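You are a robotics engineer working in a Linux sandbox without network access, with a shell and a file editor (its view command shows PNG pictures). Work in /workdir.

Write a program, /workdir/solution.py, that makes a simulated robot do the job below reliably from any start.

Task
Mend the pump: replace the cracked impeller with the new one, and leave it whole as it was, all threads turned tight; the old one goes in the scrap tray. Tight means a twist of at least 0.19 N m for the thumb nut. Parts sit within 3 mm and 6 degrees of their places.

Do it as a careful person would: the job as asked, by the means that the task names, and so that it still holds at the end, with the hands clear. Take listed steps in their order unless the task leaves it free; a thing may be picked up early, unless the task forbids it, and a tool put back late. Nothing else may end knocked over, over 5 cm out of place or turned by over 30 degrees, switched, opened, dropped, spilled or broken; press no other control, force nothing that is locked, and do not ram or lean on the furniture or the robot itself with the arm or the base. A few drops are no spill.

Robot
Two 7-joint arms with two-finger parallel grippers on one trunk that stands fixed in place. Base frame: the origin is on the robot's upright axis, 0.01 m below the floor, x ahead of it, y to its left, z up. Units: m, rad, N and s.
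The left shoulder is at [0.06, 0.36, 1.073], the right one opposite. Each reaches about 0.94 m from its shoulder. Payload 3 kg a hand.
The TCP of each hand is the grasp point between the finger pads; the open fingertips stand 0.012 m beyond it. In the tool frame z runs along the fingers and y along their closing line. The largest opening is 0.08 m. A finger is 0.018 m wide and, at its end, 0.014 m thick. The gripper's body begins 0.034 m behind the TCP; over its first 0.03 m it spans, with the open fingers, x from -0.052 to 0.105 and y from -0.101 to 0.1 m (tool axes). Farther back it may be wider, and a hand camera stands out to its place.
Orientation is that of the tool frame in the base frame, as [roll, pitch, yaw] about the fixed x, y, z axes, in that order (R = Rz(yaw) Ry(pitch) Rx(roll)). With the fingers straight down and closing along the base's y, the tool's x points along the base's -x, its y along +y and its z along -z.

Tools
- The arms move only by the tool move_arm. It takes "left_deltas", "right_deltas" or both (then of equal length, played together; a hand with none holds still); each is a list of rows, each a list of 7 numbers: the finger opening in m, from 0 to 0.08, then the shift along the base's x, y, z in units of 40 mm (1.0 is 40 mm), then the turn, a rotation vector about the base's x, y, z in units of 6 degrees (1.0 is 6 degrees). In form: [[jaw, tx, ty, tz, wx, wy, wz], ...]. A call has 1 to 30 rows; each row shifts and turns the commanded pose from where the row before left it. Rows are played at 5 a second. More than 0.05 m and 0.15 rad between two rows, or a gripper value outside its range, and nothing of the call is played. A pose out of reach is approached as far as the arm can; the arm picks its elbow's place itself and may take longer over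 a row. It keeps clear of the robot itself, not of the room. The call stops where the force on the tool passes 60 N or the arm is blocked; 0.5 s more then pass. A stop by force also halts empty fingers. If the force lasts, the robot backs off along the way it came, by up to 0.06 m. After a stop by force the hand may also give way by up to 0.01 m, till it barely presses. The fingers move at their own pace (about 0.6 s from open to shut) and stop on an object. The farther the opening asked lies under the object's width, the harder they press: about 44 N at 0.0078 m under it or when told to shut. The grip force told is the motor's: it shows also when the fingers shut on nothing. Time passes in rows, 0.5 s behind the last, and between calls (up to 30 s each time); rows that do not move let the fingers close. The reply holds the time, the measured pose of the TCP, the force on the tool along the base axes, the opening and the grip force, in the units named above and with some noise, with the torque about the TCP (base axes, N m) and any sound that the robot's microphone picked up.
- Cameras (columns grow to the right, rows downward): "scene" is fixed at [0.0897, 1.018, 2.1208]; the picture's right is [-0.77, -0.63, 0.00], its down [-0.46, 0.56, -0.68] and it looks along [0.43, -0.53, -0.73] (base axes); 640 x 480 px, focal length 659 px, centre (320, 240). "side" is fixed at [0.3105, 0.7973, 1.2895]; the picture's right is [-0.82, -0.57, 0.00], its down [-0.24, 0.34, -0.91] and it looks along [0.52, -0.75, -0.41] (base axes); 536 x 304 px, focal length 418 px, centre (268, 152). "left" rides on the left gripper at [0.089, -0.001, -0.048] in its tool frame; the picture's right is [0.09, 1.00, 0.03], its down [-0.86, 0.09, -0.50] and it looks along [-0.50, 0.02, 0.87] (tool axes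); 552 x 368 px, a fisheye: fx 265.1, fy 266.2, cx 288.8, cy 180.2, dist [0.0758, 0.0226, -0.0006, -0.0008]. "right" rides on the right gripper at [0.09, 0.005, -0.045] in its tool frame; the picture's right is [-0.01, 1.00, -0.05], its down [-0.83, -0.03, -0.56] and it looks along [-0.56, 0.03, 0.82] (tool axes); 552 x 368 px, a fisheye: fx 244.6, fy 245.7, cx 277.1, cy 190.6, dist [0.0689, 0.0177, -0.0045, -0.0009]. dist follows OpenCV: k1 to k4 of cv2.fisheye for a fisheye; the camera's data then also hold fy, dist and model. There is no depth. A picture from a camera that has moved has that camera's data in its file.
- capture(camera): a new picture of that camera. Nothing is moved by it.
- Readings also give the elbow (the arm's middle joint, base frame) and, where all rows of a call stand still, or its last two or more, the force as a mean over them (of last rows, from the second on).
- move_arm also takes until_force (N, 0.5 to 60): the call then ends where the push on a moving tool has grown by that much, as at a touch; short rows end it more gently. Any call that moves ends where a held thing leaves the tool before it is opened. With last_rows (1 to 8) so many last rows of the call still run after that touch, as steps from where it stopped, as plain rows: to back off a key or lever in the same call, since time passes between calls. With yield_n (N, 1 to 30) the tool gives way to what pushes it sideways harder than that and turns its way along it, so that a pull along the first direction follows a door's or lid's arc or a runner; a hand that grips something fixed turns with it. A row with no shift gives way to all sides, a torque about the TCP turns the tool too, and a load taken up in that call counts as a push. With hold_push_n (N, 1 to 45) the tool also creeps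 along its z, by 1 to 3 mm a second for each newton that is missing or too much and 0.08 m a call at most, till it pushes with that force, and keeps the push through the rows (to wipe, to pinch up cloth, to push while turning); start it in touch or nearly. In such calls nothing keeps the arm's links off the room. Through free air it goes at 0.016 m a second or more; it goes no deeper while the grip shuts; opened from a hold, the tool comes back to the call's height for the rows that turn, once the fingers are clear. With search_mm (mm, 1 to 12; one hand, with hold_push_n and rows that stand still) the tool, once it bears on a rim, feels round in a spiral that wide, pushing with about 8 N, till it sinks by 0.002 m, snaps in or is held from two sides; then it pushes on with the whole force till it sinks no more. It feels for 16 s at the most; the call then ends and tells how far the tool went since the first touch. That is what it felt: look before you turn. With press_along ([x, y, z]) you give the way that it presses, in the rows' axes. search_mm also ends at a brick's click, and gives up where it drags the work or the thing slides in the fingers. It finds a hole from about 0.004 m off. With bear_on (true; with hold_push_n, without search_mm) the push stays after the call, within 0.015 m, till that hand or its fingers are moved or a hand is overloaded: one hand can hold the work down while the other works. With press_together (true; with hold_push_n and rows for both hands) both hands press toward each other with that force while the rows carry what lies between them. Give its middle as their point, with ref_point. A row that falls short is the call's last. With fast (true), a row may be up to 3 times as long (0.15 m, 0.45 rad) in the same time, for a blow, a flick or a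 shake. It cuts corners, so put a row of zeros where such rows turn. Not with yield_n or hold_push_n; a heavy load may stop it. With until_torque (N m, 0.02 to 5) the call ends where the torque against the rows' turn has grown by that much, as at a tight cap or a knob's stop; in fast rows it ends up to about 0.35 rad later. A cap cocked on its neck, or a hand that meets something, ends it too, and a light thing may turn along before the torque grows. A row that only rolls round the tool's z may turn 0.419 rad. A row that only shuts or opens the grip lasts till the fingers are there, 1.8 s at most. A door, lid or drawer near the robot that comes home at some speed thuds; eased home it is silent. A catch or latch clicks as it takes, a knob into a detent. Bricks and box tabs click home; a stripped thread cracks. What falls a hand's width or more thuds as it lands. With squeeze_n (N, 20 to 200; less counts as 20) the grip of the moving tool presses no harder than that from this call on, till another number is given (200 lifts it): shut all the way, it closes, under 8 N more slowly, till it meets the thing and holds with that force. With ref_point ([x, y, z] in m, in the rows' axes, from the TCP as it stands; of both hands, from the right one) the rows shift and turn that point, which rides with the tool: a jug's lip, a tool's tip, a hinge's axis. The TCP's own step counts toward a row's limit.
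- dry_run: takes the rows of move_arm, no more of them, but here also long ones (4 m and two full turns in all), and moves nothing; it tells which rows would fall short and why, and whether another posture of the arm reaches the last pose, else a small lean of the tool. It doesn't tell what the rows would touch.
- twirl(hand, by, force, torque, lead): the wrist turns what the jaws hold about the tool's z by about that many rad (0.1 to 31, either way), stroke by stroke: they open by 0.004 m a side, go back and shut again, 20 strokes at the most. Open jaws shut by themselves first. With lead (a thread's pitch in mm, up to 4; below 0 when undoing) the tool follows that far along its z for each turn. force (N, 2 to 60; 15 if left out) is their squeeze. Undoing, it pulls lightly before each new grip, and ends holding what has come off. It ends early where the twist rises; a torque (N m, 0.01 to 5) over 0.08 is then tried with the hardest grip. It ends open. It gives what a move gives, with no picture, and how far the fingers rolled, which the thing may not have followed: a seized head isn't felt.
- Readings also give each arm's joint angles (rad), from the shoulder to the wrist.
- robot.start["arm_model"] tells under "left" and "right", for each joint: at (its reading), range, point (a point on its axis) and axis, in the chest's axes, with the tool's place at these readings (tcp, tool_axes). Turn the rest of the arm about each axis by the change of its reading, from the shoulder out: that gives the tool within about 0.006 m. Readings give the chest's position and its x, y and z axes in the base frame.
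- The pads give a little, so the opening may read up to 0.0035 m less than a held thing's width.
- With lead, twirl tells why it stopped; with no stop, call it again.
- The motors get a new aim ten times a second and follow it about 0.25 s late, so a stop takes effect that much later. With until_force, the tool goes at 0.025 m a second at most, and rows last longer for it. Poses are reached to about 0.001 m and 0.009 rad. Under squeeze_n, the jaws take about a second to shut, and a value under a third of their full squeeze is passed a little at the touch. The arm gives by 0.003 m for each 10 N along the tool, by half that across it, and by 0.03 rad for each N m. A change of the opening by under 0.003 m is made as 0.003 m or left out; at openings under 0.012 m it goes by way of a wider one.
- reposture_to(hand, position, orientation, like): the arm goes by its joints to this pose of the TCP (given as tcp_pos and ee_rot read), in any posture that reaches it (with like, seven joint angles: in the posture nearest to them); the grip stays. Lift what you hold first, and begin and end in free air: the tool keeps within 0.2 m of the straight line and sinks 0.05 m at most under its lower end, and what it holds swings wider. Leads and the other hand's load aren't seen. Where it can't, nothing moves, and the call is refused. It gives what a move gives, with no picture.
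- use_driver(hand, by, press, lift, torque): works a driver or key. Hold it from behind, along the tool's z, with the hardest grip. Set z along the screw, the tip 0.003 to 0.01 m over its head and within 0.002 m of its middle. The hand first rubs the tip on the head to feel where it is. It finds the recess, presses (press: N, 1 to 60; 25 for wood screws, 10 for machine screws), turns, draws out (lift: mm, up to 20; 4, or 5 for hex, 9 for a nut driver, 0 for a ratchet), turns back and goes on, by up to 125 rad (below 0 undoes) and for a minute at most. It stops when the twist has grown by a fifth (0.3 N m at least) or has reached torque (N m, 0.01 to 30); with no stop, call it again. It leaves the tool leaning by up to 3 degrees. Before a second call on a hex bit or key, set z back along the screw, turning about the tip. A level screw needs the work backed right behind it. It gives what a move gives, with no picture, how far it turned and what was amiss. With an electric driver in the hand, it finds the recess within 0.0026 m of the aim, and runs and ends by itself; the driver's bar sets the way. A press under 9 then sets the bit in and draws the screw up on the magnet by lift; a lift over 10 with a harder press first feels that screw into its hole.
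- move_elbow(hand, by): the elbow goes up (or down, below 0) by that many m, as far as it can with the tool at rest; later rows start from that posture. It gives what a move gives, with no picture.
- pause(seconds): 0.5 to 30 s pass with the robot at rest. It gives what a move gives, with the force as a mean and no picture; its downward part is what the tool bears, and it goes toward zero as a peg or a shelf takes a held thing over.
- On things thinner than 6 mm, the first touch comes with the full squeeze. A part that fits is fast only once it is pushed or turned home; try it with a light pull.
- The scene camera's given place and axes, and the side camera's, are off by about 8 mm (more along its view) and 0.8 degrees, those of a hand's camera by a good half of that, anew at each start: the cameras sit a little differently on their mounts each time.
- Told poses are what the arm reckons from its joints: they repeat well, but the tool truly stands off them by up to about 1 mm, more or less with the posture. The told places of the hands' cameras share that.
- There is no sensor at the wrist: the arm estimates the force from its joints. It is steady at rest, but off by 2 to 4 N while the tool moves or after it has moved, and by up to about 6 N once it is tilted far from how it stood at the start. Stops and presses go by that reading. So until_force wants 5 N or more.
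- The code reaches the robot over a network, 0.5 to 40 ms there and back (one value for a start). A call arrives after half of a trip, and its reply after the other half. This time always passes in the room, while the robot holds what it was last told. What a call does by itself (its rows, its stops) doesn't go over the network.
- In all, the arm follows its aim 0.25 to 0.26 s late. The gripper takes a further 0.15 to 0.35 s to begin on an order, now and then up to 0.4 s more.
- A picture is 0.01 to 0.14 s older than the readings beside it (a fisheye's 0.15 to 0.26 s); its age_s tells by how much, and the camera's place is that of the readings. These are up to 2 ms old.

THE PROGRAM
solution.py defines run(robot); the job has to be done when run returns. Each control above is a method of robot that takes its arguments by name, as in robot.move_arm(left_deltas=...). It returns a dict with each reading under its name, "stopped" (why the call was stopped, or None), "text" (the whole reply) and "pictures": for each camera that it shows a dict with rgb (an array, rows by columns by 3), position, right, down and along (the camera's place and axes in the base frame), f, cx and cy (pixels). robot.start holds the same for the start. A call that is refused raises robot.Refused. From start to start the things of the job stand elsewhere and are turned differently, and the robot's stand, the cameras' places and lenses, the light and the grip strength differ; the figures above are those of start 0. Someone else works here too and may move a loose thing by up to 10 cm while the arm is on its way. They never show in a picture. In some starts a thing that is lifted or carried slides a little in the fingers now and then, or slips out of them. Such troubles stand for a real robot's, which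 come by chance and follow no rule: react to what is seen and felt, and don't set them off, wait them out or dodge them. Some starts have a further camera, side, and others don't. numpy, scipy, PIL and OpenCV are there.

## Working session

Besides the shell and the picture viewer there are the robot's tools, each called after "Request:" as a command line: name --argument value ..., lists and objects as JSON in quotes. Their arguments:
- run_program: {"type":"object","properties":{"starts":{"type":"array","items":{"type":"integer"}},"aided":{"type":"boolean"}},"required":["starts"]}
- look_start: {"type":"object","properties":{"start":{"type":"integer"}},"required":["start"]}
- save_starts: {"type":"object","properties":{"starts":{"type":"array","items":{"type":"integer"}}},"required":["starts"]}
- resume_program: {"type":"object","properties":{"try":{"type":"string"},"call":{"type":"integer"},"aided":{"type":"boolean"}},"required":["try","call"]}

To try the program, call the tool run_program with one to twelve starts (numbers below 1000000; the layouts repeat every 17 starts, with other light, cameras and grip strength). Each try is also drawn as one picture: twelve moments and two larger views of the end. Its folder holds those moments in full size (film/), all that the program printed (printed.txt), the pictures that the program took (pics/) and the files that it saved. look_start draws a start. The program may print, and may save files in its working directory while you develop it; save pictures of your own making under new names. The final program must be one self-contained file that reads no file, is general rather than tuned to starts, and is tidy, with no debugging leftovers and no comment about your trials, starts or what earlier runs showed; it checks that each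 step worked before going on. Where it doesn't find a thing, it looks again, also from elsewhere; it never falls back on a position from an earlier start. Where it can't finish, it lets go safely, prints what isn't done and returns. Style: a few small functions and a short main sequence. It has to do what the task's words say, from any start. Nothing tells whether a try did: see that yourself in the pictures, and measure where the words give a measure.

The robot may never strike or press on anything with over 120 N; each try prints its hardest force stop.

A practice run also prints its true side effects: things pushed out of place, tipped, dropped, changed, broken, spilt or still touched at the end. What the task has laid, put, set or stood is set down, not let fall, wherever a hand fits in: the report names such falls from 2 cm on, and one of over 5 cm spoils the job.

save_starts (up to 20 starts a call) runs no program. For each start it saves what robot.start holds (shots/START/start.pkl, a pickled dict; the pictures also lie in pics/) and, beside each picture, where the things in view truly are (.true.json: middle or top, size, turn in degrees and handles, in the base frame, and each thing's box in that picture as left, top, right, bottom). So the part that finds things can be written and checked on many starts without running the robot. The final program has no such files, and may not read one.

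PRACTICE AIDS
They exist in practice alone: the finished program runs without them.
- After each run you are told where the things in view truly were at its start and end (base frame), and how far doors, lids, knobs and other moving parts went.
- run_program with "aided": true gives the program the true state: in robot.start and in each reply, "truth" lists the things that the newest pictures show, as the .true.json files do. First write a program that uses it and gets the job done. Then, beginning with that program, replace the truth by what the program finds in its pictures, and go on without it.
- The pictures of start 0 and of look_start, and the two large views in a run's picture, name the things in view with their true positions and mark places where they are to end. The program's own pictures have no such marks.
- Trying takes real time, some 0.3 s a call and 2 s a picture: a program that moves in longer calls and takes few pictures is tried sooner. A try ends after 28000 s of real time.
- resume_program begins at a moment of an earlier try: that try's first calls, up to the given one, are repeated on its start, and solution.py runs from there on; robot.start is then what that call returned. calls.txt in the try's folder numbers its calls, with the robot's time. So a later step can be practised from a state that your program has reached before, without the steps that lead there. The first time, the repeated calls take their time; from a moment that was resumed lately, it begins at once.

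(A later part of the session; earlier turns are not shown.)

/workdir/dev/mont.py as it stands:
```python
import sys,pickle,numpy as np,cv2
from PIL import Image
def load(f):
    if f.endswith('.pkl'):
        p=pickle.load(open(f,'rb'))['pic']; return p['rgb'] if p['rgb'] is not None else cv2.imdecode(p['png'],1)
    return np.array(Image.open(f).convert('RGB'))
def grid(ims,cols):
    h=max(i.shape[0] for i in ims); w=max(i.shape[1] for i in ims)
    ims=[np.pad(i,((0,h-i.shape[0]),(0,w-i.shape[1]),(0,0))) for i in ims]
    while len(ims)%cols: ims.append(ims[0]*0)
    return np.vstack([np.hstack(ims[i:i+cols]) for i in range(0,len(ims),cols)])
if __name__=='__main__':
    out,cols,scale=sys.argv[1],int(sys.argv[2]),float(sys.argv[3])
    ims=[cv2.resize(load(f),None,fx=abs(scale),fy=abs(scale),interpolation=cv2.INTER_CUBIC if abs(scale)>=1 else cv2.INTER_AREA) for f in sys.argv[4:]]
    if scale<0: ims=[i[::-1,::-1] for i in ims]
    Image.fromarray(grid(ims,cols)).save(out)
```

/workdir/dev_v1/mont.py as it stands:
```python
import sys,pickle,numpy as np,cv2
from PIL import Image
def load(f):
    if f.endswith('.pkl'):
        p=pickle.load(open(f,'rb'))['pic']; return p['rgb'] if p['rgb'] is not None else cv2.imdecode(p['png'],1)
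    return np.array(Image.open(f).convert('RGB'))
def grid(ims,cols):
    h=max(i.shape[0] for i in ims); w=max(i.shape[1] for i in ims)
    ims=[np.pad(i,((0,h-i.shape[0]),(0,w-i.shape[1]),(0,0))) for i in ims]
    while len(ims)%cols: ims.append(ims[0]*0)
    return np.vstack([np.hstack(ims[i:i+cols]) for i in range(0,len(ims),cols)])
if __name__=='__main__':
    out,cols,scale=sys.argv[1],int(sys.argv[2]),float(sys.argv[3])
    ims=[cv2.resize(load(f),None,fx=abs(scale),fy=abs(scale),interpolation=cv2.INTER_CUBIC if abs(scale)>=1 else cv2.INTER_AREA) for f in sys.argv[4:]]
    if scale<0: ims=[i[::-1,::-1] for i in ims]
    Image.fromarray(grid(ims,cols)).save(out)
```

```bash
cd /workdir/dev; cat p5_handling.py p6_job.py
```

```text
# ---------------------------------------------------------------- choosing hand poses

YAWS, LEANS = np.radians(np.arange(-180, 180, 15)), np.radians(np.arange(-180, 180, 4))
STEEPEST, IMPOSSIBLE, PALM = 1.0, 100, 0.028
ACROSS = np.linspace(-0.101, 0.101, 13)
HAND = np.array([*product(np.linspace(-0.052, 0.052, 7), ACROSS, [0.045]), *product([0], ACROSS, [0.036]),
                 *product([-0.052, 0.052], ACROSS, [0.07, 0.1]), *product([-0.055, 0.055], ACROSS[3:10], [0.14, 0.18, 0.22]),
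                 *[(x, y, z) for x, z in ((-0.075, 0.045), (-0.101, 0.053), (-0.112, 0.075)) for y in (-0.02, 0, 0.02)]])


def hand_points(part):
    """Points of the gripper's body, the wrist, the camera, and the fingers opened round a part."""
    finger = [(x, part.grip_width / 2 + y, z) for x in (-0.009, 0, 0.009)
              for y, z in ((0.002, -FINGERTIP), (0.012, -FINGERTIP), (0.022, -FINGERTIP), (0.01, 0.015), (0.032, 0.015))]
    return np.vstack([HAND, finger, np.multiply(finger, [1, -1, 1])])


class Obstacles:
    """Upright boxes round all that stands on the table, but for one part."""

    def __init__(self, bench, but):
        pump = bench.pump.shape + bench.shape_of(bench.pump) + [solid.changed(bench.scale) for solid in UNDER_FLANGE]
        things = [([block(*2 * bench.board_half, -BOARD_THICKNESS, 0)], bench.board), (pump, bench.pump.pose),
                  *[(part.shape, part.pose) for part in bench.loose(but)]]
        pieces = [placed(solid.corners, pose) for shape, pose in things for solid in shape if solid.planes is not None]
        poses, self.halves = map(np.array, zip(*(rectangle(corners, 0) for corners in pieces)))
        self.middles, self.turns = poses[:, :2] @ [1, 1j], np.exp(-1j * poses[:, 5])
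        self.lows, self.highs = np.transpose([(corners[:, 2].min() - 0.015, corners[:, 2].max()) for corners in pieces])

    def gaps(self, points):
        """The level distance of each point from each box; below 0 within it."""
        inner = ((points[:, :2] @ [1, 1j])[:, None] - self.middles) * self.turns
        beyond = abs(np.dstack([inner.real, inner.imag])) - self.halves
        return np.linalg.norm(np.maximum(beyond, 0), axis=2) + np.minimum(beyond.max(axis=2), 0)

    def room(self, points):
        """The level distance of each point from the nearest box at its height."""
        return np.where((points[:, 2:] > self.lows) & (points[:, 2:] < self.highs), self.gaps(points), 1).min(axis=1)

    def rise(self, points, margin):
        """How far the points have to go up to pass over the boxes."""
        return (self.highs + margin - points[:, 2:])[self.gaps(points) < margin].max(initial=-1)


def backed_off(pose, distance):
    return compose(pose, pose_at(distance * UP))


def easiest(bench, arm, part, choices):
    """The cheapest of these (cost, hand pose), with costs added for reach, wrist range and room for the hand."""
    obstacles, hand, best = Obstacles(bench, part), hand_points(part), (IMPOSSIBLE, None)
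    for cost, pose in choices:
        if tilt_of(pose) > STEEPEST or cost > best[0] or not arm.reaches(pose) or not arm.reaches(backed_off(pose, 0.03)):
            continue
        points, before = placed(hand, pose), placed(hand, backed_off(pose, 0.03))
        room = obstacles.room(np.vstack([points, before, before + 0.02 * UP, before + 0.04 * UP])).min()
        on_board = local(points, bench.board)
        overhang = max(on_board[:, 0].max() - bench.board_half[0], abs(on_board[:, 1]).max() - bench.board_half[1], 0)
        cost += (200 * max(0.025 - arm.slack(pose), 0) + 2e4 * max(0.02 - room, 0) ** 2 + 600 * overhang ** 2
                 + 0.3 * abs(wrap(pose[5] - arm.bearing(pose))))
        if room > -0.001 and on_board[:, 2].min() > -BOARD_THICKNESS and cost < best[0]:
            best = cost, pose
    return best


def grasps(bench, part, leans):
    """(cost, hand pose) round a part's axis, raised clear of what it lies on. Leans that can't be set down upright cost most."""
    level, hand = max(part.foot(part.pose), bench.floor(part.pose[:3])), hand_points(part)
    corners = placed(corners_of(part.shape), part.pose)
    for lean, yaw, clearance in product(leans, YAWS, (0.002, 0.005)):
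        pose = leaned(compose(part.pose, pose_at(part.grip_height * UP, yaw)), lean)
        in_palm = max(local(corners, pose)[:, 2].max() - PALM, 0)
        pose = backed_off(pose, in_palm)
        lift = max(level + clearance - placed(hand, pose)[:, 2].min(), 0)
        if lift < 0.005 + 0.009 * tilt_of(part.pose) / np.pi and in_palm < 0.006 and (part.tumbled or abs(lean) < 1.4):
            blocks_view = 0 if part.round else abs(np.cos(yaw))
            failures = sum(apart(tried, pose) < 0.02 and abs(wrap(tried[5] - pose[5], np.pi)) < 0.5 for tried in part.grasps_tried)
            yield 2 * (abs(lean) + blocks_view + failures) + 10 * max(lean - 0.85, -0.55 - lean, 0) + 200 * lift, raised(pose, lift)


def best_grasp(bench, arm, part, leans=LEANS):
    """The hand's pose to take a loose part, along the part's axis if that can be done; None if there is no way."""
    straight = easiest(bench, arm, part, grasps(bench, part, [0]))[1]
    return easiest(bench, arm, part, grasps(bench, part, leans))[1] if straight is None else straight


def landings(part, hold, places, tips):
    """(cost, hand pose) at which a part, held so, touches down on one of the places when tipped by one of these angles."""
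    for tip in sorted(tips, key=abs):
        hand = leaned(inverse(hold), tip)
        tipped = compose(hand, hold)
        hand = hand - pose_at([*placed(part.shape[0].middle, tipped)[:2], part.foot(tipped)])
        for (rank, place), yaw in product(enumerate(places), YAWS if tilt_of(hand) < STEEPEST else []):
            yield 0.1 * rank + 8 * abs(tip) + 3 * abs(yaw) * (not part.round), raised(compose(turned(place, yaw), hand), 0.002)


def best_landing(bench, arm, part, hold, places):
    upright = easiest(bench, arm, part, landings(part, hold, places, [0]))
    return easiest(bench, arm, part, landings(part, hold, places, LEANS)) if upright[1] is None else upright


def free_places(bench, part, arms):
    """Clear, flat places for a part in easy reach of these arms, the nearest first. A tumbled part gets more room."""
    points = grid_round(bench.board[:3] - [0.08, 0, 0], bench.board_half[0] + 0.08, bench.board_half[1], 0.01).reshape(-1, 3)
    obstacles, outside = Obstacles(bench, part), bench.off_board(points)
    low, high = (obstacles.room(points + level * UP) for level in (bench.board[2] + 0.003, bench.pump.pose[2] - 0.002))
    points[:, 2] = bench.floor(points)
    cost = apart(points.T, part.pose) + sum(3 * np.maximum(apart(points.T, arm.shoulder) - 0.72, 0) for arm in arms)
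    cost += 3 * np.maximum(local(points, bench.board)[:, 0] - bench.board_half[0] / 3, 0)
    if part.tumbled:
        cost += 3 * (np.maximum(0.14 - high, 0) + np.maximum(0.11 - low, 0)) + 2 * abs(apart(points.T, arms[0].shoulder) - 0.58)
    cost[(abs(outside) < part.radius + 0.012) | (low < part.radius + 0.035) | (high < 0.07)] = np.inf
    places = []
    while len(places) < 10 and np.isfinite(cost.min()):
        places.append(pose_at(points[cost.argmin()], bench.pump.pose[5]))
        cost[apart(points.T, places[-1]) < 0.025] = np.inf
    return places


def tray_places(bench, part):
    play = np.maximum(bench.tray.shape[0].plan[2] - part.radius - 0.011, 0)
    corners = sorted(product((0, -1, 1), repeat=2), key=np.linalg.norm)
    return [compose(bench.tray.pose, pose_at([*play * corner, TRAY_FLOOR])) for corner in corners]


# ---------------------------------------------------------------- holding and carrying

def close_on(arm, part, pose):
    """Come down round the part from just short of it, and grip it."""
    arm.settle(backed_off(pose, 0.03), 0.0015)
    if arm.lower(pose, back=axes_of(pose)[:, 2]) > 0.004:
        raise Trouble(f"the fingers don't get round the {part.name}")
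    arm.settle(pose, 0.0008)
    arm.grip(0)
    if not arm.holds(part):
        raise Trouble(f"the {part.name} isn't between the fingers")


def check_hold(arm):
    """See how the load sits in the fingers, where it may have slid down. Returns the view, with the load as a blind."""
    part, view, expected = arm.load, arm.look(), compose(arm.pose, arm.hold)
    seen = fit(part.shape, expected, [view], [0.002, 0.002, 0.0005, 0.01, 0.01, 0.05], (6, 4, 3, 2, 2))
    slid = likeliest(fit(part.shape, raised(expected, -slide), [view], [0.003, 0.003, 0.003, 0.1, 0.1, 0.1])
                     for slide in np.arange(0, 0.021, 0.004))
    if slid.likeness > seen.likeness + 0.07:
        seen = slid
    if seen.likeness > MAYBE:
        arm.hold = compose(inverse(arm.pose), seen.pose)
    view.blinds += [(solid, compose(arm.pose, arm.hold)) for solid in part.shape]
    return view


def carry(bench, arm, goal):
    """Take the load to the goal, no higher than it has to go to pass over things."""
    obstacles, corners, goal = Obstacles(bench, arm.load), corners_of(arm.load.shape), arm.unwound(goal)
    box = list(product(*np.linspace(corners.min(axis=0), corners.max(axis=0), 7).T))
    points = np.vstack([hand_points(arm.load), placed(np.array(box), arm.hold)])
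    path = np.linspace(arm.aim, goal, int(max(apart(arm.aim, goal) / 0.02, np.linalg.norm((goal - arm.aim)[3:]) / 0.12)) + 2)
    heights = []
    for pose in path:
        at = placed(points, pose)
        heights.append(pose[2] + max(obstacles.rise(at, 0.012), bench.board[2] + 0.04 - at[:, 2].min()))
    heights = [max(arm.aim[2], heights[0]), *np.max([heights[:-2], heights[1:-1], heights[2:]], axis=0), max(goal[2], heights[-1])]
    path[:, 2] = np.minimum(np.maximum.accumulate(heights), np.maximum.accumulate(heights[::-1])[::-1])
    arm.follow([path[0], *path, path[-1], goal])


def release(arm):
    """Ease the grip, so that the load comes to rest between the fingers, then open and rise."""
    arm.load, width = None, float(arm.read("width"))
    arm.grip(width + 0.005)
    arm.grip(width + 0.012)
    arm.move(arm.within_reach(raised(arm.aim, 0.03)), step=0.008)


def set_down(bench, arm, places):
    """Lower the load on to the easiest of the places till it is felt to rest, and let go."""
    part = arm.load
    pose = best_landing(bench, arm, part, arm.hold, places)[1]
    if pose is None:
        raise Trouble(f"the place for the {part.name} is out of reach")
    level = part.foot(compose(pose, arm.hold))
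    carry(bench, arm, raised(pose, 0.025))
    check_hold(arm)
    if arm.lower(raised(pose, level - 0.002 - part.foot(compose(pose, arm.hold))), 0.014) > 0.012:
        raise Trouble(f"something is in the way of the {part.name}")
    part.pose = compose(arm.pose, arm.hold)
    release(arm)


# ---------------------------------------------------------------- threads

PITCH, THREAD_LENGTH, TIGHT = 0.001, 0.006, 0.19
SWING = 0.82  # either way; farther, the fingers would meet the cover's tube
UNDO, DO_UP = 1, -1
NARROW_GAP = 0.009


def along_thread(middle, start, end, count):
    return [turned(raised(middle, angle * PITCH / (2 * np.pi)), angle) for angle in np.linspace(start, end, count + 1)]


def stroke(arm, nut, middle, way, jaw=0.0, steps=4):
    """Turn to the end of the swing. Returns the stops that open the fingers, swing back, close to this jaw and turn on."""
    back = along_thread(middle, way * SWING, -way * SWING, 4)
    on = along_thread(middle, -way * SWING, way * SWING, steps)
    arm.move(back[0])
    return [(nut.grip_width + NARROW_GAP, pose) for pose in back] + [(jaw, pose) for pose in on]


def spin(arm, nut, middle, way, squeeze):
    """Three strokes. A nut off the hand's axis draws the hand aside; from that a better middle pose is returned."""
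    if arm.play(3 * stroke(arm, nut, middle, way), squeeze_n=squeeze) or not arm.holds(nut):
        raise Trouble(f"the fingers lost the {nut.name}")
    before, after = (heading(middle[5] + end * way * SWING)[:2] for end in (-1, 1))
    offset = np.linalg.solve(np.eye(2) - np.outer(after, before), (arm.pose - middle)[:2])
    return middle + pose_at([*offset / 2, 0])


def comes_free(arm, unloaded):
    """Try a light pull; a nut that follows it without bringing the pump's weight is lifted off its stud."""
    height = arm.pose[2]
    aim = raised(arm.aim, max(height - arm.aim[2], 0))
    arm.move(raised(aim, 0.003), step=0.002)
    return (arm.pose[2] - height > 0.0009 and not arm.move(raised(aim, 0.006), step=0.002, until_force=TOUCH + 2)
            and arm.read("force")[2] > unloaded - TOUCH)


def unscrew(arm, nut, middle):
    unloaded = arm.read("force")[2]
    for _ in range(13):
        middle = spin(arm, nut, middle, UNDO, HARDEST)
        hold = pose_at((nut.pose[2] + THREAD_LENGTH - arm.pose[2]) * UP)
        if comes_free(arm, unloaded):
            return hold
    raise Trouble(f"the {nut.name} doesn't come off")


def felt_stroke(arm, nut, middle, jaw):
    """A tightening stroke in small steps; yields the twist after each."""
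    stops = stroke(arm, nut, middle, DO_UP, jaw, 13)
    arm.play(stops[:-13], squeeze_n=HARDEST)
    for stop in stops[-13:]:
        if arm.play([stop]) or not (jaw or arm.holds(nut)):
            raise Trouble(f"the fingers lost the {nut.name}")
        yield arm.read("wrist_torque")[2]


def screw_tight(arm, nut, middle):
    """Run the nut most of the way down, then turn it till it resists with a good margin over tight, or the pads slip."""
    for _ in range(5):
        middle = spin(arm, nut, middle, DO_UP, 30)
    idle = np.mean(list(felt_stroke(arm, nut, middle, nut.grip_width + NARROW_GAP)))
    firm_strokes = 0
    for _ in range(20):
        twists, most = [], 0
        for twist in felt_stroke(arm, nut, middle, 0.0):
            twists.append(twist - idle)
            most = max(most, sum(twists[-3:]) / 3)
            if most > 2 * TIGHT:
                return
        firm_strokes += most > 1.2 * TIGHT
        if firm_strokes == 3:
            return
    raise Trouble(f"the {nut.name} doesn't turn tight")


# ---------------------------------------------------------------- taking and seating parts

def grip_mounted(bench, part, yaw, height):
    arm, pose = bench.arms[0], pose_at([*part.pose[:2], bench.seat_of(part)[2] + height], yaw)
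    arm.jaw = part.grip_width + NARROW_GAP
    bench.call(arm).travel(raised(pose, 0.03), bench.ceiling)
    close_on(arm, part, pose)
    return arm.unwound(pose)


def take_off(bench, part):
    arm = bench.arms[0]
    if part in bench.nuts:
        middle = grip_mounted(bench, part, working_yaw(bench, part), FINGERTIP + THREAD_LENGTH + 0.0015)
        part.pose[2] = bench.seat_of(part)[2]
        arm.hold, clear = unscrew(arm, part, middle), raised(arm.aim, 0.006)
        path = [clear, turned(raised(clear, 0.006), -SWING)]
    else:
        grip_mounted(bench, part, working_yaw(bench, part), part.grip_height)
        arm.hold, path = compose(inverse(arm.pose), part.pose), [raised(arm.aim, 0.026)]
    arm.load, part.mounted, part.tight = part, False, False
    arm.move(*path, step=0.006)


def pick_up(bench, arm, part):
    if arm is not bench.arms[0]:
        locate(bench, [arm], part)
    pose = best_grasp(bench, arm, part)
    if pose is None:
        raise Trouble(f"the {part.name} is out of reach")
    part.grasps_tried.append(pose)
    chosen = compose(inverse(part.pose), pose)
    arm.jaw = part.grip_width + 0.016
    bench.call(arm).travel(raised(backed_off(pose, 0.03), 0.04), bench.ceiling)
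    arm.settle(backed_off(pose, 0.03), 0.004)
    view = arm.look()
    part.pose = fit(part.shape, part.pose, [*part.views, view], NEARLY).pose
    if len(part.grasps_tried) == 1 and Match(view, part.shape, part.pose, 3).likeness() < MAYBE:
        raise Trouble(f"the {part.name} seems to have moved")
    close_on(arm, part, pose_at(compose(part.pose, chosen), pose[5], pose[3:5]))
    arm.load, arm.hold, part.grasps_tried = part, compose(inverse(arm.pose), part.pose), []
    arm.move(raised(arm.aim, 0.004), backed_off(arm.aim, 0.025), step=0.006)


def take(bench, arm, part):
    if part.mounted:
        take_off(bench, part)
    else:
        pick_up(bench, arm, part)
    check_hold(arm)


def move_clear(bench, part, for_arm):
    """Have either arm put the part, or else a neighbour that hems it in, on a free place, as upright as it can."""
    neighbours = [other for other in bench.loose(part) if other is not bench.tray and apart(other.pose, part.pose) < 0.1]
    for thing, arm in product([part, *neighbours], bench.arms):
        if thing.mounted or best_grasp(bench, arm, thing) is not None:
            take(bench, arm, thing)
            return set_down(bench, arm, free_places(bench, thing, [arm, for_arm]))
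    raise Trouble(f"the {part.name} is out of reach")


def insert(bench, part):
    """Put the load down in its seat, or a nut on the start of its thread, feeling for the stud or shaft if need be."""
    arm, is_nut = bench.arms[0], part in bench.nuts

    def hand_at(point):
        yaw = compose(arm.pose, arm.hold)[5]
        yaw = working_yaw(bench, part) + arm.hold[5] if part.round else yaw + wrap(bench.pump.pose[5] - yaw, np.pi)
        return compose(pose_at(point, yaw), inverse(arm.hold))

    carry(bench, arm, hand_at([*bench.seat_of(part)[:2], bench.pump.pose[2] + STUD_HEIGHT + 0.012 + part.radius / 4]))
    view = check_hold(arm)
    confirm_pump(bench, view)
    seat, entry = bench.seat_of(part), STUD_HEIGHT
    if is_nut:
        stud = drum(0.0029, 0, STUDS[0].high - PLATE_HEIGHT).changed(bench.scale)
        seat = raised(fit([stud], seat, [view], [0.0007, 0.0007], (3, 2, 2)).pose, THREAD_LENGTH)
        entry -= PLATE_HEIGHT + THREAD_LENGTH
    pose = hand_at(seat)
    arm.settle(raised(pose, entry + 0.005), 0.00035)
    if arm.lower(pose, 0.004) > entry / 2:
        arm.play([(0, arm.aim)] * 3, hold_push_n=8, search_mm=3)
        if arm.lower(pose, 0.004) > entry / 2:
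            raise Trouble(f"the {part.name} doesn't go into its seat")
    arm.load, part.mounted, part.pose = None, True, compose(arm.pose, arm.hold)


def shift_pump(bench, goal):
    """Lift the closed pump a little by its tube and move it."""
    arm = bench.arms[0]
    start = grip_mounted(bench, bench.cover, working_yaw(bench, bench.nuts[0]), bench.cover.grip_height)
    end = start + goal - bench.pump.pose
    if not arm.move(raised(start, 0.012), raised(end, 0.012), step=0.004):
        arm.lower(end)
    bench.pump.pose, bench.pump.views = goal, []
    release(arm)


# ---------------------------------------------------------------- steps
# Each step looks first. It tells that its goal is met, or else does one thing toward it.

def handy(bench, part):
    return tilt_of(part.pose) < 0.35 and best_grasp(bench, bench.arms[0], part, []) is not None


def draw_near(bench, pump):
    """The arm has to work on both nuts without being stretched straight."""
    inspect(bench, bench.cover)
    arm = bench.arms[0]
    slack = min(arm.slack(raised(bench.seat_of(nut), 0.05)) for nut in bench.nuts)
    if slack > 0.018:
        return True
    shift_pump(bench, pump.pose + pose_at(heading(arm.bearing(pump.pose)) * (slack - 0.03)))


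def put_back(bench, pump):
    inspect(bench, bench.cover)
    if not 0.01 < np.linalg.norm((bench.pump_home - pump.pose) * [1, 1, 0, 0, 0, 0.05]) < 0.07:
        return True
    shift_pump(bench, bench.pump_home)


def put_aside(bench, part):
    inspect(bench, part)
    if part.pose[2] < bench.board[2] + 0.03 and handy(bench, part):
        return True
    move_clear(bench, part, bench.arms[0])


def scrap(bench, part):
    locate(bench, bench.arms, bench.tray)
    inspect(bench, part)
    if bench.in_tray(part, part.pose):
        return True
    places = tray_places(bench, part)
    costs = [best_landing(bench, arm, part, pose_at(-part.grip_height * UP), places)[0] for arm in bench.arms]
    arm = bench.arms[int(costs[1] + 6 < costs[0])]
    if (arm is bench.arms[0]) if part.mounted else (best_grasp(bench, arm, part) is not None):
        take(bench, arm, part)
        set_down(bench, arm, places)
    else:
        move_clear(bench, part, arm)


def mount(bench, part):
    inspect(bench, part)
    arm = bench.arms[0]
    if part.mounted and (part.tight or part not in bench.nuts):
        return True
    if not part.mounted and not handy(bench, part):
        return move_clear(bench, part, arm)
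    take(bench, arm, part)
    insert(bench, part)
    if part in bench.nuts:
        height = bench.seat_of(part)[2] + FINGERTIP + THREAD_LENGTH
        arm.move(turned(arm.aim, -SWING))
        arm.grip(part.grip_width + NARROW_GAP)
        screw_tight(arm, part, arm.unwound(pose_at([*part.pose[:2], height], working_yaw(bench, part))))
        part.tight = True
    release(arm)


def free_hands(bench):
    """Set down what is held, open the fingers and rise clear."""
    for arm in bench.arms:
        if arm.load:
            places = free_places(bench, arm.load, [arm])
            set_down(bench, arm, [place for place in places if apart(place, arm.aim) > 0.05])
        elif arm.aim[2] < bench.ceiling:
            arm.grip(float(arm.read("width")) + 0.008)
            arm.follow([backed_off(arm.aim, 0.02)])
        arm.travel(raised(arm.aim, max(bench.ceiling - arm.aim[2], 0)), bench.ceiling)


def pursue(bench, step, part):
    """Repeat a step till its goal is met. After a trouble, free the hands first; give up on one that keeps coming."""
    troubles, hands_busy = [], False
    for _ in range(16):
        try:
            if hands_busy:
                free_hands(bench)
                hands_busy = False
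            if troubles and troubles.count(troubles[-1]) > 4:
                break
            if step(bench, part):
                return True
        except Trouble as trouble:
            print(f"Trouble: {trouble}.")
            troubles, hands_busy, bench.pump.views = [*troubles, str(trouble)], True, []
    return False


def withdraw(bench, _):
    free_hands(bench)
    bench.call(None)
    return True


def bars_the_rest(bench, step, part):
    """Whether the steps after this one depend on what it has left undone."""
    if step in (put_aside, scrap):
        return part.mounted or apart(part.pose, bench.pump.pose) < 0.06
    return step is take_stock or part in (bench.new, bench.cover)


def run(robot):
    bench, undone, barred = Bench(robot), [], False
    steps = [(take_stock, bench.pump), (draw_near, bench.pump),
             *[(put_aside, part) for part in (*bench.nuts, bench.cover)], (scrap, bench.old),
             *[(mount, part) for part in (bench.new, bench.cover, *bench.nuts)], (put_back, bench.pump)]
    for step, part in steps:
        if barred or not pursue(bench, step, part):
            barred = barred or bars_the_rest(bench, step, part)
            if barred or step not in (draw_near, put_aside):
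                undone.append(f"{step.__name__.replace('_', ' ')} ({part.name})")
    pursue(bench, withdraw, None)
    print(f"Not done: {', '.join(undone)}." if undone else "The pump is mended.")
```

```bash
cd /workdir; cat dev/tail.py dev/expD.py; cat dev/ov.sh dev/lq.sh dev/lg.sh
```

```text
# ================================================================ DEV ONLY
import pickle as _pk, time as _tm, traceback as _tb
np.set_printoptions(precision=4, suppress=True, linewidth=200)
_S = dict(depth=0, n=0, calls=0, t=0, truth=None, log=None, bench=None)
def _log(*a):
    if _S['log'] is None: _S['log'] = open('log.txt', 'w', buffering=1)
    print('%4d %6.1f ' % (_S['calls'], _S['t']) + ' ' * _S['depth'], *a, file=_S['log'])
def _f(x):
    if isinstance(x, Part): return x.name
    if isinstance(x, Arm): return x.side
    if isinstance(x, View): return 'v%d' % x.n
    if isinstance(x, np.ndarray) and x.shape == (6,): return '[%.1f %.1f %.1f | %.1f %.1f %.1f]' % (*x[:3] * 1e3, *np.degrees(x[3:]))
    if isinstance(x, np.ndarray) and x.shape == (3,): return '[%.1f %.1f %.1f]' % tuple(x * 1e3)
    if isinstance(x, (float, np.floating)): return '%.4g' % x
    if isinstance(x, (tuple, list)): return '(' + ' '.join(_f(y) for y in x[:4]) + ')' if x and not isinstance(x[0], Solid) else ''
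    if isinstance(x, (Bench, np.ndarray)) or callable(x): return ''
    return str(x)
def _trace(owner, name, leaf=False, nargs=9):
    g = globals() if owner is None else None
    if g is not None and name not in g: return
    f = g[name] if g is not None else getattr(owner, name)
    def w(*a, **k):
        for x in a:
            if isinstance(x, Bench): _S['bench'] = x
        head = name + ' ' + ' '.join(filter(None, map(_f, a[:nargs])))
        if not leaf: _log(head)
        _S['depth'] += 1
        try: r = f(*a, **k)
        except Trouble as e:
            if not getattr(e, 'told', 0): _log('!! TROUBLE', e); e.told = 1
            raise
        finally: _S['depth'] -= 1
        if leaf: _log(head, '->', _f(r))
        return r
    w.__name__ = name
    if g is not None: g[name] = w
    else: setattr(owner, name, w)
for _n in 'take_stock survey calibrate feel_height locate pick_up set_down take_off put_aside scrap insert mount shift_pump free_hands unscrew screw_tight close_on check_hold inspect move_clear draw_near put_back carry topple'.split(): _trace(None, _n)
for _n in 'best_grasp best_landing comes_free'.split(): _trace(None, _n, True, 3)
_trace(Arm, 'lower', True, 1)
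_fit = fit
def fit(shape, pose, views, *a, **k):
    r = _fit(shape, pose, views, *a, **k)
    if not _S.get('quiet') and (r[1] > .25 or len(a) > 1 or a[0][0] != .003): _log('fit', _f(views), _f(r[0]), 'd', _f(r[0][:3] - pose[:3]), 'L %.2f' % r[1])
    return r
def _hush(name):
    f = globals()[name]
    def w(*a, **k):
        _S['quiet'] = 1; t = _tm.process_time(); r = f(*a, **k); _S['quiet'] = 0
        _log(name, *map(_f, a[1:3]), _f(r), 'cpu %.0f' % (_tm.process_time() - t)); return r
    globals()[name] = w
for _n in 'sight_tray sight_pump sight_part'.split(): _hush(_n)
_look = Arm.look
def _look2(self):
    v = _look(self); _S['n'] += 1; v.n = _S['n']; b = _S['bench']
    state = b and dict(scale=b.scale, board=b.board, half=b.board_half, parts=[(p.name, p.pose, p.mounted) for p in (b.pump, b.tray, *b.pump_parts)], load=self.load and self.load.name, hold=self.hold, tray=b.tray.shape[0].plan[2], first=b.arms[0].side)
    pic = dict(v.picture); pic['rgb'] = None; pic['png'] = cv2.imencode('.png', v.picture['rgb'])[1]
    _pk.dump(dict(pic=pic, truth=_S["truth"], pose=self.pose, side=self.side, width=float(self.read('width')), mount=self.mount, state=state), open('v%03d.pkl' % v.n, 'wb'))
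    return v
Arm.look = _look2
class _Robot:
    def __init__(self, r): self.r, self.start, self.Refused, self.seen = r, r.start, r.Refused, {}
    def capture(self, **k):
        _S['calls'] += 1; r = self.r.capture(**k); _S['truth'] = r.get('truth')
        for t in r.get('truth') or []:
            c = np.array(t.get('centre', t.get('top'))); old = self.seen.setdefault((t['name'], 'top' in t), [])
            if not any(np.linalg.norm(c - o) < 0.0016 and abs(t.get('tilt', 0) - q) < 2 for o, q in old[-3:]) and not any(w in t['name'] for w in ('leaflet','board','shirt','basin')):
                old.append((c, t.get('tilt', 0))); _log('  TRUE', t['name'], c * 1e3, 'foot', t.get('foot_top_z', [0])[0], 'yaw', t.get('yaw'), 'tilt', t.get('tilt'))
        return r
    def move_arm(self, **k):
        _S['calls'] += 1; r = self.r.move_arm(**k); _S['t'] = r['t']; s = 'left' if 'left_deltas' in k else 'right'
        extra = [l for l in r['text'].split('\n') if l and not l.startswith(('left_', 'right_', 't:', 'chest', 'left joints', 'right joints'))]
        _log('  .', s[0], len(k[s + '_deltas']), *['%s=%s' % (a[:7], b) for a, b in k.items() if 'deltas' not in a], _f(np.array(r[s + '_tcp_pos'])), 'F', np.array(r[s + '_force']), 'Tz', r[s + '_wrist_torque'][2], 'w %.1f' % (r[s + '_width'] * 1e3), r[s + '_grip_force'], ' / '.join(extra)[:260])
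        return r
_run = run
_print = print
def print(*a, **k):
    if not str(a[0]).startswith('Trouble'): _print(*a, **k)
def run(robot):
    try: _run(_Robot(robot))
    except Exception as e: _log(_tb.format_exc()); print('CRASH', repr(e))
    _log('END cpu %.0f' % _tm.process_time())
import random as _rn
_drops = {}
_carry = carry
def carry(bench, arm, goal):
    name = arm.load.name
    if _drops.get(name, 0) < 1 and _rn.random() < 0.55:
        _drops[name] = _drops.get(name, 0) + 1; _S['drop'] = float(arm.read('width')) + 0.008
    return _carry(bench, arm, goal)
_mv = _Robot.move_arm
def _mv2(self, **k):
    w = _S.pop('drop', None)
    if w:
        rows = k.get('left_deltas') or k.get('right_deltas'); i = _rn.randrange(0, max(len(rows) - 5, 1))
        for r in rows[i:i + 3]: r[0] = w
        _log('DROP row', i, 'of', len(rows))
    return _mv(self, **k)
_Robot.move_arm = _mv2
#!/bin/bash
# overview of troubles in a run
for d in /workdir/runs/$1_start*; do echo -n "${d##*/}: "; grep -E "TROUBLE|END|DROP|Error" $d/log.txt | sed -E 's/ +/ /g; s/ [0-9.]+ (!! TROUBLE the|DROP)/ /; s/ out of the fingers//; s/ row.*/D/; s/impeller/imp/' | tr '\n' ';' | sed 's/  */ /g'; echo; done
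#!/bin/bash
# brief log: no moves, no poor fits
/workdir/dev/lg.sh $1 $2 $3 200 | grep -vE " \. [lr] |(inspect|locate|carry|free_hands|check_hold|pick_up|move_clear|set_down) " | sed -E 's/ d \[[^]]*\]//; s/^ ([0-9]+) [0-9.]+/\1/; s/ (cracked |new )?impeller/ imp/; s/(left|right|thumb) nut/nut/; s/([0-9])\.[0-9]([] ])/\1\2/g; s/ cpu.*//' | awk '!($2=="fit" && $1==p && pf==$3){print} {p=$1; pf=$3}' | cut -c1-${4:-100}
#!/bin/bash
# lg.sh dir from to : log lines of calls from..to
awk -v a=$2 -v b=$3 '$1>=a && $1<=b' /workdir/runs/$1/log.txt | sed -E 's/ +/ /g; s/; the commanded pose.*//; s/stopped in row/STOP/; s/the force on the tool changed by as much as was asked/touch/; s/ \| 0.0 0.0 / | /g' | cut -c1-${4:-135}
```

```bash
cd /workdir; dev/ov.sh 022 | cut -c1-420; cat dev/sv.py dev/lib.py
```

```text
022_start1:  65 D; 66 left nut slipped; 154 D; 155 cover slipped; 169 cover is out of reach; 175 cover is out of reach; 191 D; 192 right nut slipped; 200 cover is out of reach; 206 cover is out of reach; 212 cover is out of reach; 248 D; 249 new imp slipped; 290 cover is out of reach; 296 cover is out of reach; 302 cover is out of reach; 308 cover is out of reach; 314 cover is out of reach; 319 736.0 END cpu 83;
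022_start12:  111 D; 112 right nut slipped; 209 new imp seems to have moved; 252 D; 253 cover slipped; 293 cover is out of reach; 301 cover is out of reach; 309 cover is out of reach; 315 cover is out of reach; 323 cover is out of reach; 328 979.0 END cpu 297;
022_start13:  58 D; 59 left nut slipped; 157 D; 158 cracked imp slipped; 183 place for the cracked imp is out of reach; 212 place for the cracked imp is out of reach; 284 D; 285 cover slipped; 457 D; 458 right nut slipped; 602 1198.6 END cpu 121;
022_start14:  76 D; 77 left nut slipped; 181 D; 182 cracked imp slipped; 631 1176.3 END cpu 78;
022_start16:  75 D; 76 left nut slipped; 163 D; 164 right nut slipped; 239 D; 240 cracked imp slipped; 265 cracked imp seems to have moved; 285 place for the cracked imp is out of reach; 310 place for the cracked imp is out of reach; 336 place for the cracked imp is out of reach; 419 D; 420 new imp slipped; 485 cover slipped; 504 D; 505 cover slipped; 530 left nut seems to have moved; 555 cover is out of reach; 561 c
022_start211:  141 D; 142 left nut slipped; 221 D; 222 cracked imp slipped; 238 cracked imp is out of reach; 246 cracked imp is out of reach; 256 cracked imp is out of reach; 264 cracked imp is out of reach; 272 cracked imp is out of reach; 335 new imp seems to have moved; 408 D; 409 new imp slipped; 504 new imp seems to have moved; 575 pump isn't where it was; 651 new imp seems to have moved; 755 pump isn't where it
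022_start223:  132 cover slipped; 148 pump can't be found; 162 pump can't be found; 176 pump can't be found; 190 pump can't be found; 204 pump can't be found; 209 555.8 END cpu 80;
022_start240:  104 D; 105 right nut slipped; 212 D; 213 cover slipped; 260 D; 261 left nut slipped; 598 1120.0 END cpu 99;
022_start3:  154 D; 155 cracked imp slipped; 203 D; 204 new imp slipped; 288 D; 289 cover slipped; 331 left nut slipped; 350 D; 351 left nut slipped; 371 left nut slipped; 395 936.0 !! TROUBLE something is in the way of the left nut; 399 942.1 !! TROUBLE something is in the way of the left nut; 403 946.8 !! TROUBLE something is in the way of the left nut; 404 left nut slipped; 779 1463.8 END cpu 167;
022_start4:  80 left nut slipped; 121 D; 122 left nut slipped; 205 D; 206 cover slipped; 231 D; 232 cracked imp slipped; 313 D; 314 new imp slipped; 603 right nut slipped; 622 D; 623 right nut slipped; 927 1647.2 END cpu 140;
022_start6:  59 D; 60 left nut slipped; 118 D; 119 cover slipped; 144 D; 145 cracked imp slipped; 161 cracked imp is out of reach; 169 cracked imp is out of reach; 183 fingers don't get round the cracked imp; 199 fingers don't get round the cracked imp; 215 fingers don't get round the cracked imp; 225 cracked imp is out of reach; 233 cracked imp is out of reach; 241 cracked imp is out of reach; 256 D; 257 new imp sli
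022_start8:  110 D; 111 right nut slipped; 131 fingers don't get round the right nut; 245 D; 246 left nut slipped; 485 right nut slipped; 709 1177.6 END cpu 50;
# sv.py run_dir:view:part[:size] ... shows the last logged fit that used this view
from lib import *
ims=[]
for a in sys.argv[1:]:
    d,n,who,*size=a.split(':'); d='/workdir/runs/'+d; size=int(size[0]) if size else 80
    L=[l for l in open(d+'/log.txt') if re.search(r'\bv%s\b'%n,l) and '[' in l and ('pump' in who)==('sight_pump' in l)]
    lk=lambda l: float((re.search(r'L ([\d.]+)',l) or re.search(r'\] ([\d.e-]+) ',l))[1])
    p=np.array(re.search(r'\[(.*?)\]',max(L,key=lk))[1].replace('|','').split(),float); p=np.r_[p[:3]/1e3,np.radians(p[3:])]
    v=loadv(f'{d}/v{int(n):03d}.pkl'); b=bench_of(v); part=part_of(b,who)
    im,m=show(v,b.shape_of(part),p,250/size,size); ims.append(cv2.resize(im,(250,250)))
    e=np.sum(m.weight*np.exp(-(m.offset/1.2)**4))/m.count; print(a,'L %.2f edge %.2f'%(m.likeness(),e))
save(ims,min(4,len(ims)),'/workdir/v/a.png')
import sys,pickle,glob,re,os
sys.path.insert(0,'/workdir/dev')
for _f in sorted(glob.glob('/workdir/dev/p[0-9]_*.py')): exec(compile(open(_f).read(),_f,'exec'))
from mont import grid
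from PIL import Image
np.set_printoptions(precision=4,suppress=True,linewidth=170)
def loadv(f,mount=None):
    d=pickle.load(open(f,'rb'))
    if d['pic']['rgb'] is None: d['pic']['rgb']=cv2.imdecode(d['pic']['png'],1)
    pose=d['pose'] if 'pose' in d else pose_from(d['pos'],d['R']@FINGERS_DOWN)
    if pose.shape==(3,3):
        l=[l for l in open(os.path.dirname(f)+'/log.txt')]; n=int(f[-7:-4]); i=next(i for i,x in enumerate(l) if re.search(r'v%d\b'%n,x))
        pose=pose_from(np.array(re.search(r'\[(.*?)\] F',next(x for x in l[i::-1] if '] F' in x))[1].split(),float)/1e3,pose)
    d['hand']=pose
    v=View(d['pic'],pose,float(d.get('width',0.08)),d.get('mount',np.zeros(6)) if mount is None else mount); v.truth=d.get('truth'); v.side=d.get('side'); v.d=d
    return v
def tr(v,name): return [t if 'centre' in t else dict(t,centre=t['top'],foot_top_z=[t['top'][2]-.004,0]) for t in v.truth if t['name']==name]
def tpose(t): return pose_at([*t['centre'][:2],t['foot_top_z'][0]],np.radians(t['yaw']))
def draw(v,sets,s=3,size=None,centre=None):
    im=cv2.resize(v.picture['rgb'],None,fx=s,fy=s,interpolation=cv2.INTER_CUBIC)
    for px,col in sets:
        for p in px: cv2.circle(im,tuple(int(round(q)) for q in (p+0.5)*s-0.5),1 if s>1.5 else 0,col,-1)
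    if size:
        c=((centre if centre is not None else sets[0][0].mean(0))*s).astype(int); w=int(size*s/2)
        im=np.pad(im,((w,w),(w,w),(0,0))); c=np.clip(c,0,np.array(im.shape[1::-1])-2*w); im=im[c[1]:c[1]+2*w,c[0]:c[0]+2*w]
    return im[::-1,::-1]
def save(ims,cols,f='v/a.png'): Image.fromarray(grid(ims,cols)).save(f)

import types,os
def bench_of(v):
    st=v.d['state']; start=pickle.load(open(sorted(glob.glob('/workdir/shots/*/start.pkl'))[0],'rb'))
    b=Bench(types.SimpleNamespace(start=start)); b.resize(st['scale']); b.board,b.board_half=st['board'],st['half']
    for p,(n,pose,m) in zip((b.pump,b.tray,*b.pump_parts),st['parts']):
        p.pose=pose; p.mounted=bool(m) if isinstance(m,(bool,np.bool_)) else m is not None
    b.tray.shape=[block(*2*np.array(st.get('tray',[.045,.062])),0,.022)]
    b.arms.sort(key=lambda a:a.side!=st.get('first',v.side))
    return b

def show(v,shape,pose,s=2,size=None):
    m=Match(v,shape,pose,3); good=m.weight*np.exp(-(m.offset/1.2)**4)>.5
    return draw(v,[(m.pixels[m.visible&good],(0,255,0)),(m.pixels[m.visible&~good],(255,0,0))],s,size,m.pixels.mean(0)), m
def part_of(b,name): return next(p for p in (b.pump,b.tray,*b.pump_parts) if name in p.name)
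def load_with_blind(f):
    v=loadv(f); b=bench_of(v); st=v.d['state']
    if st['load']:
        p=part_of(b,st['load']); v.blinds+=[(s,compose(v.d['hand'],st['hold'])) for s in p.shape]
    return v,b
```

```bash
cd /workdir; dev/lq.sh 022_start6 144 226 | head -40; echo; dev/lq.sh 022_start211 221 240 | head -20; ls runs/022_start6 | grep -v "^v[0-9]"
```

```text
144 TRUE imp [773. 222. 856.] foot 0.837 yaw -114 tilt 0
144 fit (v30) [772 223 837 | 0 0 -113] L 0.66
144 best_landing left imp -> (5.489 [859 35 802 | -11 -30 -20])
144 DROP row 9 of 17
145 !! TROUBLE the imp slipped out of the fingers
149 scrap imp
151 TRUE imp [818. 129. 770.] foot 0.727 yaw -169 tilt 126
151 sight_tray v31 ([883 29 751 | -5] 0.8785 3013)
153 sight_pump (v32) ([772 222 831 | -113] 0.8854 150.4)
155 fit (v33) [877 26 798 | -10 -31 -109] L 0.00
157 sight_part imp (v33 v34) ([830 121 781 | -67 -106 22] 0.8116 151.4)
159 fit (v35) [831 121 780 | -68 -106 22] L 0.86
161 sight_part imp (v35 v36) ([831 121 780 | -68 -106 21] 0.8701 157.4)
161 best_landing left imp -> (100 None)
161 best_landing right imp -> (100 None)
161 best_grasp left imp -> None
161 best_grasp left imp -> None
161 best_grasp right imp -> None
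161 !! TROUBLE the imp is out of reach
163 scrap imp
165 sight_tray v37 ([883 29 751 | -5] 0.8778 3008)
167 sight_pump (v38) ([772 222 831 | -113] 0.8866 150.7)
169 fit (v39) [831 122 779 | -68 -106 21] L 0.88
169 best_landing left imp -> (100 None)
169 best_landing right imp -> (100 None)
169 best_grasp left imp -> None
169 best_grasp left imp -> None
169 best_grasp right imp -> None
169 !! TROUBLE the imp is out of reach
171 scrap imp
173 sight_tray v40 ([883 29 751 | -5] 0.8851 3003)
175 sight_pump (v41) ([772 222 831 | -113] 0.8707 146.7)
177 fit (v42) [831 121 779 | -68 -106 21] L 0.87
177 best_landing left imp -> (100 None)
177 best_landing right imp -> (100 None)
177 best_grasp left imp -> [830 122 789 | 24 -17 -12]
177 best_grasp left imp -> [830 122 789 | 24 -17 -12]
180 fit (v42 v43) [831 121 780 | -67 -106 21] L 0.72
180 close_on left imp [830 122 790 | 24 -17 -12]
183 lower left -> 0.01938

221 TRUE imp [788. 326. 856.] foot 0.838 yaw -99 tilt 0
221 fit (v58) [786 326 836 | -0 0 -98] L 0.63
221 best_landing left imp -> (0.1815 [810 126 793 | -0 -2 -30])
221 DROP row 8 of 18
222 !! TROUBLE the imp slipped out of the fingers
226 scrap imp
228 TRUE imp [876. 247. 770.] foot 0.726 yaw -159 tilt 127
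228 sight_tray v59 ([830 130 750 | -75] 0.8793 2793)
230 sight_pump (v60) ([786 326 832 | -98] 0.8777 151.4)
232 fit (v61) [810 122 781 | -1 -0 -120] L 0.00
234 sight_part imp (v61 v62) ([887 239 780 | -49 -115 32] 0.5443 79.17)
236 fit (v63) [887 240 780 | -49 -115 32] L 0.66
238 sight_part imp (v63 v64) ([887 240 780 | -50 -115 32] 0.699 129.3)
238 best_landing left imp -> (100 None)
238 best_landing right imp -> (100 None)
238 best_grasp left imp -> None
238 best_grasp left imp -> None
238 best_grasp right imp -> None
238 !! TROUBLE the imp is out of reach
240 scrap imp
calls.txt
film
film.png
log.txt
pics
printed.txt
solution.py
```

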